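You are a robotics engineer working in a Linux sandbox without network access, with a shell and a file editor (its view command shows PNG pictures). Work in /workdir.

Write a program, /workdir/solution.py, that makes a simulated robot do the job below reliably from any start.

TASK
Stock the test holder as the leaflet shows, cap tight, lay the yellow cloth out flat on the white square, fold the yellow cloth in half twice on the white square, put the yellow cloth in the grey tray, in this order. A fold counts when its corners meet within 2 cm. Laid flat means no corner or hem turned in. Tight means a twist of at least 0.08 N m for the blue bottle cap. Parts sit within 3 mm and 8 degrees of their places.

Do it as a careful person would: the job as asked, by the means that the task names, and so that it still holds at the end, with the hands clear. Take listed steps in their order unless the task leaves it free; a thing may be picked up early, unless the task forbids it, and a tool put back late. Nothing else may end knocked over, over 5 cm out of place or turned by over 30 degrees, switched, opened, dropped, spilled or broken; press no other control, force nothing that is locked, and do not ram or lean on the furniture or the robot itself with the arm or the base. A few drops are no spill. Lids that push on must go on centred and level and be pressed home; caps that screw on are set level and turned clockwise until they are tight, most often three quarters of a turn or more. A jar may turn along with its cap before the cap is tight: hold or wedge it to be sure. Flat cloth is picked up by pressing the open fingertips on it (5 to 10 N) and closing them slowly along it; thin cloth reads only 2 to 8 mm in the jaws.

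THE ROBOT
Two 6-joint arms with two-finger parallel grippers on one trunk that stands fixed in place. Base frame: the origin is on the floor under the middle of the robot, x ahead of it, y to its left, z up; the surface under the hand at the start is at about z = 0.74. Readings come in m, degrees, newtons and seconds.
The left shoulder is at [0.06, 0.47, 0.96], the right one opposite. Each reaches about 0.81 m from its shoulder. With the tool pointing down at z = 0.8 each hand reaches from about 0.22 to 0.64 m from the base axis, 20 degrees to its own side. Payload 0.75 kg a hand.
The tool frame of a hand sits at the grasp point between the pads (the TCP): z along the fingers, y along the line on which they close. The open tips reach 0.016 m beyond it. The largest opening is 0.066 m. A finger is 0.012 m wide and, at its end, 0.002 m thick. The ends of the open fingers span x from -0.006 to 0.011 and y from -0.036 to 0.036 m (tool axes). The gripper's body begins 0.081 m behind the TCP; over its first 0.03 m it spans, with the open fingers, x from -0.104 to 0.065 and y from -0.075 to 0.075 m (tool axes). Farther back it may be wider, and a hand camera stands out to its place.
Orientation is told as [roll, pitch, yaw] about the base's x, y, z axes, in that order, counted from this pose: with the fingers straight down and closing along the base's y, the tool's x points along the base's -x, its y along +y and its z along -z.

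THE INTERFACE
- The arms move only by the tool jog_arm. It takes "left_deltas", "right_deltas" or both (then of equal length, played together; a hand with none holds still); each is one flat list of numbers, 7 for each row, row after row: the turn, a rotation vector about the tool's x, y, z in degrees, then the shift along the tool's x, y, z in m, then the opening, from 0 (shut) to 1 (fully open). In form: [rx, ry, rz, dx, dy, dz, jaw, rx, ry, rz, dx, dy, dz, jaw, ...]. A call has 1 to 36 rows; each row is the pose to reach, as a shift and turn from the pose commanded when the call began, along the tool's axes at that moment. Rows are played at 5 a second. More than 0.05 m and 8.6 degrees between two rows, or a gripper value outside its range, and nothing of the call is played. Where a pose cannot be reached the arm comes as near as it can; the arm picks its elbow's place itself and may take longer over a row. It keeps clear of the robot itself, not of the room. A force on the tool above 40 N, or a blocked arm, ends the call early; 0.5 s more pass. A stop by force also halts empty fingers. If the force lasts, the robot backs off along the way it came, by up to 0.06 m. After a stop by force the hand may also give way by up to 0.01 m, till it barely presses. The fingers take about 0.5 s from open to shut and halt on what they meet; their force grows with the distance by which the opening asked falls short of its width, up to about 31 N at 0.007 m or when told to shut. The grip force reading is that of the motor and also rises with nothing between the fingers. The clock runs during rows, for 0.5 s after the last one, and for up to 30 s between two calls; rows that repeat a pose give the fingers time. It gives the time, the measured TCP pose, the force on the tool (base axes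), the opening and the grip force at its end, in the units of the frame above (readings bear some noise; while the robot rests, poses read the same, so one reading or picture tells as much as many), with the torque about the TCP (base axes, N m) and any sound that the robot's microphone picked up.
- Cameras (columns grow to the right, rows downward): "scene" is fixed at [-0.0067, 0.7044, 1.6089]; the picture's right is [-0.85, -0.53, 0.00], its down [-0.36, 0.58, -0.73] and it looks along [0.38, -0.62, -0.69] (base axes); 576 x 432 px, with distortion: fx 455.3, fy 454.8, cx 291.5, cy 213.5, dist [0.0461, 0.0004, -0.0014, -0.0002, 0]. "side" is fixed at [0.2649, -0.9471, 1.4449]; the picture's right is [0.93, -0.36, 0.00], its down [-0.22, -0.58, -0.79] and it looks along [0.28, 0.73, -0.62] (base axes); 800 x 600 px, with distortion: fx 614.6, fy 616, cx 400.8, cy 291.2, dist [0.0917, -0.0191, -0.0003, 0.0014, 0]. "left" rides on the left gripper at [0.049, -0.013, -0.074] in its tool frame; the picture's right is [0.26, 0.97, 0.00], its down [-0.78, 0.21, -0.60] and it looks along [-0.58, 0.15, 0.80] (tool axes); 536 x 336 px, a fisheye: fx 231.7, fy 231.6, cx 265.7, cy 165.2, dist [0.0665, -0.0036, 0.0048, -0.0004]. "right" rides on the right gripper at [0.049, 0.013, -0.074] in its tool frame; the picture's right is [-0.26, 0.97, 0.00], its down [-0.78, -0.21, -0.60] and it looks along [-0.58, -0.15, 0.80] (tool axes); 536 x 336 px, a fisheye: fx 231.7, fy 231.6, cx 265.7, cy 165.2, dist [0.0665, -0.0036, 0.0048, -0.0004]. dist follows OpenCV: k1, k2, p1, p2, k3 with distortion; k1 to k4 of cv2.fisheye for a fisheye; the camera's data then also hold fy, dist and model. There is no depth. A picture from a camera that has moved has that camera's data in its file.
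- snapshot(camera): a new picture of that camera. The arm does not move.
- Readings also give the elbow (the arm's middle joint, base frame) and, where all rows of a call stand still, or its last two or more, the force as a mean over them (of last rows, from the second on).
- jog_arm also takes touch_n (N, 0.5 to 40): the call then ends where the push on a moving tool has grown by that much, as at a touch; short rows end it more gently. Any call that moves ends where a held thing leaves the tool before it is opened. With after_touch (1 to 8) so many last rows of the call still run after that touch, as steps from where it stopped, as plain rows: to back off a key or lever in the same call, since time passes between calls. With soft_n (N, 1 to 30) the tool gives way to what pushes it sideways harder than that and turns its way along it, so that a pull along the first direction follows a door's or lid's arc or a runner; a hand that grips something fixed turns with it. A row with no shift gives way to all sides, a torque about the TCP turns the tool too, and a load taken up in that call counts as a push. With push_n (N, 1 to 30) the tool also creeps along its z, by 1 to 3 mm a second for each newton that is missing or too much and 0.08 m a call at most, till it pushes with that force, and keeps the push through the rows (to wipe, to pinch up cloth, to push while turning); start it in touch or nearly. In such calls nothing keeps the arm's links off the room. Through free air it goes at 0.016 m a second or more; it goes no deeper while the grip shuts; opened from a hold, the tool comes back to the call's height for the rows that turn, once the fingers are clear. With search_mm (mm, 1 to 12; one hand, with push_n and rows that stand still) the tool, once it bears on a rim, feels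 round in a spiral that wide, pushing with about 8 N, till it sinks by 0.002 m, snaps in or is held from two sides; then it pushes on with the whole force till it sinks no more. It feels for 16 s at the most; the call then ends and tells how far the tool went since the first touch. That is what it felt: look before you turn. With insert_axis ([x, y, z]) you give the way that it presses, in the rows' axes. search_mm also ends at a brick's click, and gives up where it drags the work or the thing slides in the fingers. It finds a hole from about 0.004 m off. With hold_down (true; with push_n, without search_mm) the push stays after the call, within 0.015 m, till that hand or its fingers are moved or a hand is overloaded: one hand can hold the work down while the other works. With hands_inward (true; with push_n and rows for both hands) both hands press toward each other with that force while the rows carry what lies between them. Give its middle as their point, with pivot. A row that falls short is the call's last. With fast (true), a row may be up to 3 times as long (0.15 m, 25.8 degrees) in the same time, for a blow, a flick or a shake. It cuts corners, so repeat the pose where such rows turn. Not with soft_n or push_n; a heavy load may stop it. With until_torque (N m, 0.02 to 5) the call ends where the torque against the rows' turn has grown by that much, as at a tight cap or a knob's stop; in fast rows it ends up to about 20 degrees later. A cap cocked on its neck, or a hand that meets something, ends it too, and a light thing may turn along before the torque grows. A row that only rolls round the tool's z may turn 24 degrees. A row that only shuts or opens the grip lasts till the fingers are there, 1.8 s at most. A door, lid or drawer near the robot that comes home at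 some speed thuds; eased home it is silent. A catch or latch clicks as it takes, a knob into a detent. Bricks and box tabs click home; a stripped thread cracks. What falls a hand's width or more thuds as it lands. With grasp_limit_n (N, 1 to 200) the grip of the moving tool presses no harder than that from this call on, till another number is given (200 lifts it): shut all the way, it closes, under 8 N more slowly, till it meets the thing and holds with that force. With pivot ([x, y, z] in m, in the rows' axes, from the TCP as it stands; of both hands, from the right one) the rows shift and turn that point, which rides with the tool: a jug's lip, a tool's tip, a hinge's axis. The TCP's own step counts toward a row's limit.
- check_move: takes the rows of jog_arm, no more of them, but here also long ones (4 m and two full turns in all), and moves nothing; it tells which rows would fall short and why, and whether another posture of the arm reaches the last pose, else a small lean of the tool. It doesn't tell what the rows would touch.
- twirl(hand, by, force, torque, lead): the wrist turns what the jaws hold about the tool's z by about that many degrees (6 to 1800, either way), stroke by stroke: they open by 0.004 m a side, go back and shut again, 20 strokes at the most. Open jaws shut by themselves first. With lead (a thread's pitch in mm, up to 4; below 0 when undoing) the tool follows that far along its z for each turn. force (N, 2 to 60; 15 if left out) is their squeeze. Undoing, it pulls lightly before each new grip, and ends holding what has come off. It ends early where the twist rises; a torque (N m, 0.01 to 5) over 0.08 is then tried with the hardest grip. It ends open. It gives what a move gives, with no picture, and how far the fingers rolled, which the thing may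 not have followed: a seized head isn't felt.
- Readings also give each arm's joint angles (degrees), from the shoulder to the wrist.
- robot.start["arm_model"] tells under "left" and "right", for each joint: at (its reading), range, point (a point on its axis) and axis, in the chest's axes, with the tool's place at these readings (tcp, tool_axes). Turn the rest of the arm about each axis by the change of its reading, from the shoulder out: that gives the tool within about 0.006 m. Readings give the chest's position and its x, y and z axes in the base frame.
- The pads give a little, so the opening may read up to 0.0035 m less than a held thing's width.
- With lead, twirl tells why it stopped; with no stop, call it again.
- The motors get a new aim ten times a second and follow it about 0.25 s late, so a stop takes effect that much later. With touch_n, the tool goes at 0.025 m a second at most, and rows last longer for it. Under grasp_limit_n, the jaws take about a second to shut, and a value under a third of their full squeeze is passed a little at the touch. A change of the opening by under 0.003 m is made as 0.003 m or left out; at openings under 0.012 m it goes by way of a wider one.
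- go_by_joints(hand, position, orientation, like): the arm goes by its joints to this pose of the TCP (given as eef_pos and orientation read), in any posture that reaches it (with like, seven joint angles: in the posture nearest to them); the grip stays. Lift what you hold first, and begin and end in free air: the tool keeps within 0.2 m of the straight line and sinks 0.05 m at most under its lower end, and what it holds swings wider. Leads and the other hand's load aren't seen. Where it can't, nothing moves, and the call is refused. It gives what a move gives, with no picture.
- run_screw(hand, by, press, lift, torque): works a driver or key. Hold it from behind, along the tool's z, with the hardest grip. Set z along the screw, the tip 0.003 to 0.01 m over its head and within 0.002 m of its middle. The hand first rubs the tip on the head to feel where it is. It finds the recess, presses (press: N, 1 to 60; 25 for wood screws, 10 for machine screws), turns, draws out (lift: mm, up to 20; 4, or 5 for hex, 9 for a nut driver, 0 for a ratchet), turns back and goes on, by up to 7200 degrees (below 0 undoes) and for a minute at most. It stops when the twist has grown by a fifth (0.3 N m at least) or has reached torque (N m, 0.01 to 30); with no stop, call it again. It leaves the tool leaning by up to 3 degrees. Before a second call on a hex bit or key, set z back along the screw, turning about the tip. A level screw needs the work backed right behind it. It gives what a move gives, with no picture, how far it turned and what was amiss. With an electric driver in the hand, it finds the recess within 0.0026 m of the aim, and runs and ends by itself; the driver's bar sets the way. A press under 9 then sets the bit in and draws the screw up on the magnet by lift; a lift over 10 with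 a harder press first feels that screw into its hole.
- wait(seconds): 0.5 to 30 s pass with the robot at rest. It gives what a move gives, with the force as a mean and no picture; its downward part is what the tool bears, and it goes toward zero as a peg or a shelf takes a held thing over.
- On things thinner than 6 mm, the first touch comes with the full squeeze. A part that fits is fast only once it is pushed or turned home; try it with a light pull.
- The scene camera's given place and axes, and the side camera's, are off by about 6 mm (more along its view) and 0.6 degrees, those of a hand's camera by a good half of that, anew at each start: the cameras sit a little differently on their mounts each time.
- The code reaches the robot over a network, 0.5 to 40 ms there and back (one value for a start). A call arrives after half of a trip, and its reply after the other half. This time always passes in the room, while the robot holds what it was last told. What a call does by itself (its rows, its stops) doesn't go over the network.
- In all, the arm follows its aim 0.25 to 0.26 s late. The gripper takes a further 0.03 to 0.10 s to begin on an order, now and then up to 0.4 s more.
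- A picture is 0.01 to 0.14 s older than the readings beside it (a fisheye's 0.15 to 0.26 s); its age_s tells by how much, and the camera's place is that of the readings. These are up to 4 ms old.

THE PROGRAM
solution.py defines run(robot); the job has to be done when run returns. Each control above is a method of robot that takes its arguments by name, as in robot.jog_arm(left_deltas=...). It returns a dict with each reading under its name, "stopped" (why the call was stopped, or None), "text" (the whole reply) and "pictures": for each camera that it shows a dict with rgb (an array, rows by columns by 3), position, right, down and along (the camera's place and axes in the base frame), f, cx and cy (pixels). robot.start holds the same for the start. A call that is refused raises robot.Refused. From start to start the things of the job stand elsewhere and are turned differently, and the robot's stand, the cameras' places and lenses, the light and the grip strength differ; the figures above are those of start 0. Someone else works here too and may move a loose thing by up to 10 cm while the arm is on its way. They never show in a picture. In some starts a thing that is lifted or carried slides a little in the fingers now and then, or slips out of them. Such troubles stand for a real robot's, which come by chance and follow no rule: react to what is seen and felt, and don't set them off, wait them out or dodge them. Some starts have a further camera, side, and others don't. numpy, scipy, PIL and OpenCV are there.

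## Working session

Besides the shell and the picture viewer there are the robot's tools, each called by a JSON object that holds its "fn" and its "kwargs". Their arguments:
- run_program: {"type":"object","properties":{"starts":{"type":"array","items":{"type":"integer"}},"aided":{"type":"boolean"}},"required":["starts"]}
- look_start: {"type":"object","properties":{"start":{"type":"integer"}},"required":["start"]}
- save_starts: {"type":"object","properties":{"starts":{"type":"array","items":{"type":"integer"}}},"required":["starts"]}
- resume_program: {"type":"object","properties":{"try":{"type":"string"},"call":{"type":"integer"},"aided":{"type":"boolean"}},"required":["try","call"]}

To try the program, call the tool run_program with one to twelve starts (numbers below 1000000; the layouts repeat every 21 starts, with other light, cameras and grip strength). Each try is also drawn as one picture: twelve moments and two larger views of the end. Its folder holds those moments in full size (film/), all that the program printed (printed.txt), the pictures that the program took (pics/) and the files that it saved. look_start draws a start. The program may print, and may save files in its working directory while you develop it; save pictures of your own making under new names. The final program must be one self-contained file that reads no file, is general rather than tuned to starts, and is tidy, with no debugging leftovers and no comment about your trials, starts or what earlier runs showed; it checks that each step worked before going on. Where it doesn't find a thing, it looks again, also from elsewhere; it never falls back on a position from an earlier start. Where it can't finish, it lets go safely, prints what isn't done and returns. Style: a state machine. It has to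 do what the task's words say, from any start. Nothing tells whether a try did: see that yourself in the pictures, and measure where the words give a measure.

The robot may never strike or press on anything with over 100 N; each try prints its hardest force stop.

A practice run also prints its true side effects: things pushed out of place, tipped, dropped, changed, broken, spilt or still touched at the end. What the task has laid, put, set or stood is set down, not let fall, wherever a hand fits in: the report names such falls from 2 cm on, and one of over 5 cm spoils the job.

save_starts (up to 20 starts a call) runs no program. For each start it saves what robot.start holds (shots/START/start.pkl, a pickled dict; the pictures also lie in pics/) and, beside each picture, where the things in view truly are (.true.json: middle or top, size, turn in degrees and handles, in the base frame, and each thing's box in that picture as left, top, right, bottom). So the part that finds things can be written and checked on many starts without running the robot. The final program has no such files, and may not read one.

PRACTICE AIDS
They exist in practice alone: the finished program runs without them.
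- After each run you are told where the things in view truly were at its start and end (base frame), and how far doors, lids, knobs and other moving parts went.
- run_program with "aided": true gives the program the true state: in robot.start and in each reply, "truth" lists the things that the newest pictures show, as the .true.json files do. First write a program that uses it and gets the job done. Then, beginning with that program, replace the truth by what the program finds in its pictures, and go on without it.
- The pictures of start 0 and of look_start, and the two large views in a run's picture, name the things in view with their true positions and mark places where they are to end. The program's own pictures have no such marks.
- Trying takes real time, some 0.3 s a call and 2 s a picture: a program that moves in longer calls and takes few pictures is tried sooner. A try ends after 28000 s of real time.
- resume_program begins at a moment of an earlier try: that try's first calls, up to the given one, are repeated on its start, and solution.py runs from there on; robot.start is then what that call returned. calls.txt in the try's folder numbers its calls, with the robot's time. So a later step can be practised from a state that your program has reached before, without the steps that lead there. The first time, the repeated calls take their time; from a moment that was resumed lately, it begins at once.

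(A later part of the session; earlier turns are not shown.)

```bash
cd /workdir && wc -l src/*.py exp/*.py tools/* && cat src/a_geometry.py src/b_arm.py
```

```text
   170 src/a_geometry.py
   299 src/b_arm.py
   237 src/c_views.py
   195 src/d_shapes.py
   269 src/e_scene.py
   166 src/f_room.py
   123 src/g_parts.py
   186 src/h_stock.py
   570 src/i_cloth.py
     4 exp/c1.py
    22 exp/c10.py
    27 exp/c2.py
    38 exp/c3.py
    37 exp/c4.py
    30 exp/c5.py
    30 exp/c6.py
    33 exp/c7.py
    15 exp/c8.py
    12 exp/c9.py
    12 exp/c9a.py
    59 exp/cl0.py
    47 exp/e1.py
    13 exp/e2.py
    29 exp/e3.py
    33 exp/e4.py
    23 exp/e5.py
    28 exp/e6.py
    23 exp/rec.py
    31 exp/ses.py
     8 tools/build.py
    12 tools/calls.py
    13 tools/cl.py
    47 tools/dev.py
     6 tools/ex.sh
    41 tools/fitkin.py
    33 tools/geo.py
     3 tools/go.sh
    14 tools/holds.py
    21 tools/holdtest.py
    31 tools/kin.py
    46 tools/mock.py
    14 tools/mont.py
    14 tools/plot.py
    84 tools/sfm.py
    22 tools/sh.py
    26 tools/stiff.py
    14 tools/track.py
    17 tools/ws.py
     5 tools/zoom.py
  3232 total
import functools
import itertools

import cv2
import numpy as np
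from scipy import ndimage, optimize, sparse

cv2.setNumThreads(1)

HANDS = ("left", "right")
UP = np.array([0.0, 0.0, 1.0])
TOOL_DOWN = np.diag([-1.0, 1.0, -1.0])


class Failed(Exception):
    """A step that did not work out."""


class Moved(Failed):
    """Something is not where it was last seen."""


class Blocked(Failed):
    """One arm is in the way of the other."""


# ---------------------------------------------------------------- geometry

def norm(v):
    return np.linalg.norm(v, axis=-1)


def unit(v):
    v = np.asarray(v, float)
    return v / (norm(v)[..., None] + 1e-12)


def skew(v):
    x, y, z = np.moveaxis(np.asarray(v, float), -1, 0)
    o = np.zeros_like(x)
    return np.stack([np.stack([o, -z, y], -1), np.stack([z, o, -x], -1), np.stack([-y, x, o], -1)], -2)


def rotation(vector):
    return cv2.Rodrigues(np.asarray(vector, float).reshape(3, 1))[0]


def turn_of(R):
    """The rotation vector of a rotation matrix."""
    v = np.array([R[2, 1] - R[1, 2], R[0, 2] - R[2, 0], R[1, 0] - R[0, 1]]) / 2
    s, c = norm(v), (np.trace(R) - 1) / 2
    if c < -0.99:
        return cv2.Rodrigues(R)[0].ravel()
    return v * (np.arctan2(s, c) / s if s > 1e-12 else 1.0)


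def about(axis, degrees):
    return rotation(np.eye(3)["xyz".index(axis)] * np.radians(degrees))


def nearest_rotation(M):
    u, _, vt = np.linalg.svd(M)
    return u @ vt


def tool_axes(heading, lean=0.0, roll=0.0):
    """Fingers down, leaning out by `lean` toward `heading`, rolled about themselves (degrees)."""
    return about("z", heading) @ about("y", -lean) @ about("z", roll) @ TOOL_DOWN


def from_angles(angles):
    return about("z", angles[2]) @ about("y", angles[1]) @ about("x", angles[0]) @ TOOL_DOWN


def to_angles(R):
    M = R @ TOOL_DOWN
    return np.degrees([np.arctan2(M[2, 1], M[2, 2]), -np.arcsin(np.clip(M[2, 0], -1, 1)), np.arctan2(M[1, 0], M[0, 0])])


def between(first, second, share):
    """The pose some share of the way from one pose to another."""
    (p0, R0), (p1, R1) = first, second
    return p0 + (p1 - p0) * share, rotation(turn_of(R1 @ R0.T) * share) @ R0


def heading_of(v):
    return float(np.degrees(np.arctan2(v[1], v[0])))


def toward(heading):
    return np.array([np.cos(np.radians(heading)), np.sin(np.radians(heading)), 0.0])


def wrap(degrees):
    return (degrees + 180) % 360 - 180


def angle_between(a, b):
    return float(np.degrees(np.arccos(np.clip(unit(a) @ unit(b), -1, 1))))


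def at_height(xy, z):
    xy = np.asarray(xy, float)[..., :2]
    return np.concatenate([xy, np.broadcast_to(z, xy.shape[:-1])[..., None]], -1)


def ramp(value, low, high):
    """0 at `low`, 1 at `high`, straight in between."""
    return np.clip((value - low) / (high - low), 0, 1)


def frame_around(axis):
    """Three axes, as columns, of which the third is the given one."""
    side = unit(np.cross(UP, axis)) if abs(axis[2]) < 0.9 else unit(np.cross(axis, [1.0, 0.0, 0.0]))
    return np.stack([side, np.cross(axis, side), axis], 1)


def circle(count):
    angles = np.arange(count) * 2 * np.pi / count
    return np.stack([np.cos(angles), np.sin(angles), 0 * angles], 1)


def sample(image, uv):
    """Bilinear values of an image at pixel positions of any shape."""
    flat = np.nan_to_num(np.asarray(uv, np.float32).reshape(-1, 2), nan=-9.0)
    count = len(flat)
    grid = np.resize(flat, (count // 1000 + 1, 1000, 2)) if count else np.zeros((1, 1, 2), np.float32)
    values = cv2.remap(image, grid, None, cv2.INTER_LINEAR, borderMode=cv2.BORDER_CONSTANT, borderValue=0)
    return values.reshape((-1,) + image.shape[2:])[:count].reshape(np.shape(uv)[:-1] + image.shape[2:])


class Lens:
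    """Maps between directions in a camera's own axes and its pixels."""

    def __init__(self, picture):
        self.focal = np.array([picture["f"], picture.get("fy", picture["f"])])
        self.centre = np.array([picture["cx"], picture["cy"]])
        self.k = np.r_[picture.get("dist", []), np.zeros(5)][:5]
        self.fisheye = picture.get("model") == "fisheye"

    def distort(self, xy):
        k, (x, y) = self.k, np.moveaxis(xy, -1, 0)
        r2 = np.minimum(x * x + y * y, 2.0)
        s = 1 + r2 * (k[0] + r2 * (k[1] + r2 * k[4]))
        return np.stack([x * s + 2 * k[2] * x * y + k[3] * (r2 + 2 * x * x),
                         y * s + k[2] * (r2 + 2 * y * y) + 2 * k[3] * x * y], -1)

    def spread(self, angle):
        k, a2 = self.k, np.minimum(angle * angle, 2.5)
        return angle * (1 + a2 * (k[0] + a2 * (k[1] + a2 * (k[2] + a2 * k[3]))))

    def pixels(self, X):
        if self.fisheye:
            r = np.hypot(X[..., 0], X[..., 1]) + 1e-12
            xy = X[..., :2] * (self.spread(np.arctan2(r, X[..., 2])) / r)[..., None]
        else:
            xy = self.distort(X[..., :2] / np.maximum(X[..., 2:], 1e-3))
        return xy * self.focal + self.centre

    def directions(self, uv):
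        xy = (np.asarray(uv, float) - self.centre) / self.focal
        if self.fisheye:
            r, angles = norm(xy) + 1e-12, np.linspace(0, 1.6, 800)
            angle = np.interp(r, self.spread(angles), angles)
            return np.concatenate([xy * (np.sin(angle) / r)[..., None], np.cos(angle)[..., None]], -1)
        ideal = xy.copy()
        for _ in range(8):
            ideal += xy - self.distort(ideal)
        return unit(at_height(ideal, 1.0))


# ---------------------------------------------------------------- arms

# A finger at some places along the tool's z: its span in x, and its inner and outer face beyond the opening.
FINGER = 0.001 * np.array([[-80, -24, 24, 7.0, 26.0], [-52, -28, 29, 6.5, 26.0], [-36, -21, 20, 5.0, 23.5],
                           [10, -2.5, 9, 0.5, 4.0], [16, -0.5, 8, 0.0, 2.0]]).T


HAND_BALLS = 0.001 * np.array([[3, 0, 0, 25], [0, 0, -45, 45], [0, -50, -90, 36], [0, 50, -90, 36], [0, 0, -100, 45],
                               [48, 0, -85, 32], [-80, 0, -105, 38], [-80, 0, -135, 38]])


def finger_distance(X, opening):
    """Roughly how far points, in tool axes, lie from the fingers."""
    x, y, z = X[..., 0], np.abs(X[..., 1]) - opening / 2, X[..., 2]
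    low, high, inner, outer = (np.interp(z, FINGER[0], column) for column in FINGER[1:])
    return np.maximum.reduce([low - x, x - high, inner - y, y - outer, z - FINGER[0, -1]])


def hand_points(opening):
    """Points all over a hand, in tool axes, and the room that each should keep."""
    fingers = [[x, side * (y + opening / 2), z] for z in (0.016, 0.01, 0.002, -0.008, -0.02, -0.036, -0.052, -0.07)
               for low, high, *faces in [[np.interp(z, FINGER[0], column) for column in FINGER[1:]]]
               for x in np.linspace(low, high, 4) for y in faces for side in (-1, 1)]
    blocks = [((-25, 25), range(-75, 76, 25), (-78, -103)), ((40, 65), (-25, 0, 25), (-70, -97)),
              ((-108, -85, -60), (-28, 0, 28), (-98, -140)), ((-38, 0, 38), (-38, 0, 38), (-140, -200))]
    body = 0.001 * np.array([point for block in blocks for point in itertools.product(*block)])
    return np.vstack([fingers, body]), np.r_[np.zeros(len(fingers)), np.full(len(body), 0.008)]


class Chain:
    """The kinematics of one arm, as its motors tell them."""

    USED = [0, 1, 3, 4, 5, 6]
    MASSES = np.array([0.79, 0.32, 0.41, 0.12, 0.6])

    def __init__(self, model, chest, chest_axes):
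        self.zero = np.radians(np.array(model["at"])[self.USED])
        self.limits = np.radians(np.array(model["range"])[self.USED])
        self.points = np.array(model["point"])[self.USED] @ chest_axes + chest
        self.axes = unit(np.array(model["axis"])[self.USED] @ chest_axes)
        self.tcp = np.array(model["tcp"]) @ chest_axes + chest
        self.tool = nearest_rotation((np.array(model["tool_axes"]) @ chest_axes).T)
        self.shoulder = self.points[1]

    def frames(self, q):
        R, t, axes, points = np.eye(3), np.zeros(3), np.empty((6, 3)), np.empty((6, 3))
        for j in range(6):
            axes[j], points[j] = R @ self.axes[j], R @ self.points[j] + t
            R = R @ rotation(self.axes[j] * (q[j] - self.zero[j]))
            t = points[j] - R @ self.points[j]
        return R @ self.tcp + t, R @ self.tool, axes, points

    def pose(self, q):
        return self.frames(q)[:2]

    def jacobian(self, q, point=None):
        p, _, axes, points = self.frames(q)
        return np.vstack([np.cross(axes, (p if point is None else point) - points).T, axes.T])

    def posture(self, p, R):
        """Joint angles with the elbow up and the wrist bent down that come near a pose."""
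        wrist = p - R[:, 2] * norm(self.tcp - self.points[4])
        span = wrist - self.shoulder
        upper, fore = self.points[2] - self.shoulder, self.points[4] - self.points[2]
        a, b, c = norm(upper), norm(fore), norm(span)
        if not abs(a - b) + 0.1 < c < a + b - 0.002:
            return None
        out = unit(at_height(upper + fore, 0.0))
        slope = lambda v: np.arctan2(v[2], v @ out)
        upper_slope = np.arcsin(span[2] / c) + np.arccos((a * a + c * c - b * b) / (2 * a * c))
        fore_slope = np.arcsin(span[2] / c) - np.arccos((b * b + c * c - a * a) / (2 * b * c))
        q = self.zero.copy()
        q[0] += np.radians(wrap(heading_of(span) - heading_of(out))) * np.sign(self.axes[0, 2])
        q[1] += slope(upper) - upper_slope
        q[2] += slope(fore) - fore_slope - (slope(upper) - upper_slope)
        q[3:] = 0.0
        _, straight, axes, _ = self.frames(q)
        forward, across = straight[:, 2], axes[4]
        bend = np.cross(forward, R[:, 2])
        q[4] = np.arctan2(norm(bend), forward @ R[:, 2])
        q[3] = np.arctan2(np.cross(across, bend) @ axes[3], across @ bend)
        _, unrolled, axes, _ = self.frames(q)
        q[5] = np.arctan2(np.cross(unrolled[:, 0], R[:, 0]) @ axes[5], unrolled[:, 0] @ R[:, 0])
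        return q

    def weight_torque(self, q):
        _, R, axes, points = self.frames(q)
        middles = np.vstack([(points[1:5] + points[2:6]) / 2, points[5] + R @ [-0.015, 0.0, 0.01]])
        return np.array([axes[j] @ np.cross(middles[j - 1:] - points[j], -9.81 * UP).T @ self.MASSES[j - 1:]
                         for j in (1, 2)])


class Arm:
    """One arm. Poses are true poses: the calibrated joint offsets, sag and friction are allowed for."""

    STEP, STEP_DEGREES = 0.04, 7.5
    MAX_OPENING = 0.066
    GIVE = np.radians([0.55, 0.3, 0.25, 1.2, 1.2, 5.7])

    def __init__(self, robot, hand):
        start = robot.start
        self.robot, self.hand = robot, hand
        self.chain = Chain(start["arm_model"][hand], np.array(start["chest position"]), np.array(start["chest axes"]))
        self.offsets = np.zeros(6)
        self.jaw = 1.0
        self.read(start, astray=True)

    def read(self, reply, astray=False):
        """Take in a reply; `astray` tells that the call has left the commanded pose unknown."""
        self.reply = reply
        self.opening, self.squeeze = reply[self.hand + "_opening"], reply[self.hand + "_gripper_force"]
        self.force = np.array(reply.get(self.hand + "_mean force", reply[self.hand + "_wrist_force"]))
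        q = np.radians(np.array(reply[self.hand + "_joint angles"])[Chain.USED])
        p, R = self.chain.pose(q)
        weights = np.array([1, 1, 1, 0.15, 0.15, 0.15])
        J = self.chain.jacobian(q) * weights[:, None]
        miss = np.r_[reply[self.hand + "_eef_pos"] - p, turn_of(from_angles(reply[self.hand + "_orientation"]) @ R.T)] * weights
        self.q = q + np.linalg.solve(J.T @ J + 0.15 ** 2 * np.eye(6), J.T @ miss)
        if astray or reply.get("stopped"):
            self.command, self.astray = self.q - self.lag(self.q, 0), True

    def check_stop(self):
        """A call may end because something left the fingers; any other stop is a fault."""
        if self.reply["stopped"] and "left the tool" not in self.reply["stopped"]:
            raise Failed(f"an arm was {self.reply['stopped']}")

    @property
    def pose(self):
        return self.chain.pose(self.q + self.offsets)

    def joints_for(self, p, R, margin=3.0):
        """Motor angles for a true pose, or None where it is out of reach."""
        q = self.chain.posture(np.asarray(p, float), R)
        if q is None:
            return None
        q = q - self.offsets
        low, high = np.maximum(self.chain.limits[:, 0], np.radians([-180, -180, 11, -123, 7, -180])), self.chain.limits[:, 1]
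        return q if min((q - low).min(), (high - q).min(), np.radians(123) - q[3]) > np.radians(margin) else None

    def strain(self, q):
        """A cost for postures near the ends of the arm's range."""
        elbow, twist, bend, roll = np.abs(np.degrees(q[2:]))
        return ramp(elbow, 45, 14) + ramp(bend, 30, 10) + 0.4 * ramp(twist, 20, 120) + 0.3 * ramp(roll, 0, 180) ** 2

    def bulk(self, q):
        """Balls that cover the arm from the elbow on: their middles and radii."""
        p, R, _, joints = self.chain.frames(q + self.offsets)
        links = np.vstack([np.linspace(joints[2], joints[4], 9), np.linspace(joints[4], p - R[:, 2] * 0.13, 4)])
        return np.vstack([p + HAND_BALLS[:, :3] @ R.T, links]), np.r_[HAND_BALLS[:, 3], np.full(len(links), 0.05)]

    def gap_to(self, other, q, other_q):
        """The room between two arms at some motor angles."""
        (mine, my_radii), (theirs, their_radii) = self.bulk(q), other.bulk(other_q)
        return (norm(mine[:, None] - theirs) - my_radii[:, None] - their_radii).min()

    def heading_to(self, point):
        return heading_of(np.asarray(point)[:2] - self.chain.shoulder[:2])

    def distance_to(self, point):
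        return norm(np.asarray(point)[..., :2] - self.chain.shoulder[:2])

    def lag(self, q, direction):
        """How far the joints rest from their command after moving in a direction (-1 to 1 for each)."""
        shoulder, elbow = self.chain.weight_torque(q)
        sag = np.array([0.0, 0.171 * shoulder, 0.163 * elbow, 0.0, 0.03, 0.0])
        friction = np.array([0.26, 0.101 * abs(shoulder), 0.40, 0.10, 0.08, 0.32])
        return np.radians(sag - friction * direction)

    def commands_for(self, path):
        """Joint commands that lead along a path of motor angles."""
        commands, before, middle = [], self.q, self.lag(self.q, 0)
        direction = np.clip((self.q - self.command - middle) / (self.lag(self.q, 1) - middle), -1, 1)
        for q in path:
            direction = np.clip(direction + (q - before) / np.radians(0.06), -1, 1)
            commands.append(q - self.lag(q, direction))
            before = q
        return commands

    def command_to_push(self, q, force):
        """The joint command with which the tool, held up at some motor angles, pushes with a force."""
        torque = np.asarray(force) @ self.chain.jacobian(q)[:3]
        return q - self.lag(q, np.clip(torque / 0.3, -1, 1)) + self.GIVE * torque

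    def swing(self, q):
        """Go by the joints, through free air; the commanded pose is known afterwards."""
        command = q - self.lag(q, np.clip((q - self.q) / np.radians(0.06), -1, 1))
        p, R = self.chain.pose(command)
        try:
            reply = self.robot.go_by_joints(hand=self.hand, position=p.tolist(), orientation=to_angles(R).tolist(),
                                            like=np.insert(np.degrees(command), 2, 0.0).tolist())
        except self.robot.Refused as refusal:
            raise Failed(f"the {self.hand} arm finds no way ({refusal})")
        self.command, self.astray = command, False
        self.read(reply)

    def rows_for(self, commands, jaws):
        p0, R0 = self.chain.pose(self.command)
        rows = []
        for command, jaw in zip(commands, jaws):
            p, R = self.chain.pose(command)
            rows += [*np.degrees(turn_of(R0.T @ R)), *(R0.T @ (p - p0)), jaw]
        return [round(float(v), 6) for v in rows]

    def rows_needed(self, poses, step, start=None):
        """How many rows each straight line through some poses takes."""
        poses = [start or self.pose] + list(poses)
        return [int(np.ceil(max(norm(p1 - p0) / step, np.degrees(norm(turn_of(R1 @ R0.T))) / self.STEP_DEGREES, 1e-6)))
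                for (p0, R0), (p1, R1) in zip(poses, poses[1:])]

    def path_through(self, poses, counts=None, start=None):
        """Motor angles along straight lines through true poses, or None where one is out of reach."""
        counts = self.rows_needed(poses, self.STEP, start) if counts is None else counts
        path = [self.joints_for(*between(first, second, (k + 1) / count), margin=-2.0)
                for first, second, count in zip([start or self.pose] + list(poses), poses, counts) for k in range(count)]
        if any(q is None for q in path) or np.abs(np.diff([path[0]] + path, axis=0)).max() > 0.6:
            return None
        return path

    def move(self, poses, **options):
        return move({self: poses}, **options)

    def shift(self, vector, **options):
        p, R = self.pose
        return self.move([(p + vector, R)], **options)

    def bear(self, q, force):
        """Push with a force on what holds the tool up at some motor angles; without force, come to rest there."""
        return play({self: [self.command_to_push(q, force)]})

    def roll(self, degrees):
        """Turn the last joint alone, clockwise as seen from the wrist. Gives the twist that it then reads."""
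        count = int(np.ceil(abs(degrees) / 20))
        commands = [self.command + np.eye(6)[5] * np.radians(degrees) * (k + 1) / count for k in range(count)]
        reply = self.robot.jog_arm(**{self.hand + "_deltas": self.rows_for(commands, [self.jaw] * count)})
        self.command = commands[-1]
        self.read(reply)
        return -np.array(reply[self.hand + "_torque"]) @ self.pose[1][:, 2]

    def aim(self, own, goal, within=0.0004):
        """Bring a point that rides with the tool over a goal, by the wrist alone, whose joints stick least."""
        for _ in range(3):
            p, R = self.pose
            miss = (goal - p - R @ own)[:2]
            if norm(miss) < within:
                break
            J = self.chain.jacobian(self.q + self.offsets, p + R @ own)[:2, 3:5]
            change = np.zeros(6)
            change[3:5] = np.linalg.solve(J.T @ J + 0.015 ** 2 * np.eye(2), J.T @ miss)
            slack = self.commands_for([self.q + change])[0] - self.command
            play({self: [self.command + np.where(change * slack > change ** 2, slack, change) * (change != 0)]})

    def grip(self, opening, rows=1, **options):
        """Set the fingers to an opening in metres, evenly over some rows."""
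        jaws = np.linspace(self.jaw, np.clip(opening / self.MAX_OPENING, 0, 1), rows + 1)[1:]
        deltas = [v for jaw in jaws for v in [0.0] * 6 + [float(jaw)]]
        self.jaw = float(jaws[-1])
        self.read(self.robot.jog_arm(**{self.hand + "_deltas": deltas}, **options), astray="push_n" in options)

    def press(self, force, rows=3, **options):
        """Creep straight down until the tool pushes with a force."""
        self.grip(self.jaw * self.MAX_OPENING, rows, push_n=force, **options)

    def pause(self, seconds=0.5):
        self.read(self.robot.wait(seconds=seconds))


def play(commands, opening=None, **options):
    """Run joint commands of one arm, or of both side by side; tells whether nothing stopped them."""
    arms = list(commands)
    given = np.array([[arm.command] + list(commands[arm]) for arm in arms]).swapaxes(0, 1)
    rows = []
    for before, after in zip(given, given[1:]):
        count = max(arm.rows_needed([arm.chain.pose(b)], 0.045, arm.chain.pose(a))[0] for arm, a, b in zip(arms, before, after))
        rows += [before + (after - before) * (k + 1) / count for k in range(count)]
    jaws = [np.linspace(arm.jaw, arm.jaw if opening is None else min(opening / arm.MAX_OPENING, 1), len(rows) + 1)[1:] for arm in arms]
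    for k in range(0, len(rows), 36):
        part = np.array(rows[k:k + 36])
        reply = arms[0].robot.jog_arm(**{arm.hand + "_deltas": arm.rows_for(part[:, n], jaws[n][k:k + 36])
                                         for n, arm in enumerate(arms)}, **options)
        for n, arm in enumerate(arms):
            arm.command, arm.jaw = part[-1, n], float(jaws[n][k:k + 36][-1])
            arm.read(reply, astray="push_n" in options)
        if reply["stopped"]:
            return False
    return True


def move(ways, step=Arm.STEP, rest=0, **options):
    """Lead one hand, or both side by side, along straight lines through true poses."""
    counts = np.max([arm.rows_needed(poses, step) for arm, poses in ways.items()], axis=0)
    commands = {}
    for arm, poses in ways.items():
        path = arm.path_through(poses, counts)
        if path is None:
            raise Failed(f"the {arm.hand} hand has no straight way to {np.round(poses[-1][0], 3)}")
        commands[arm] = arm.commands_for(path + path[-1:] * rest)
    return play(commands, **options)
```

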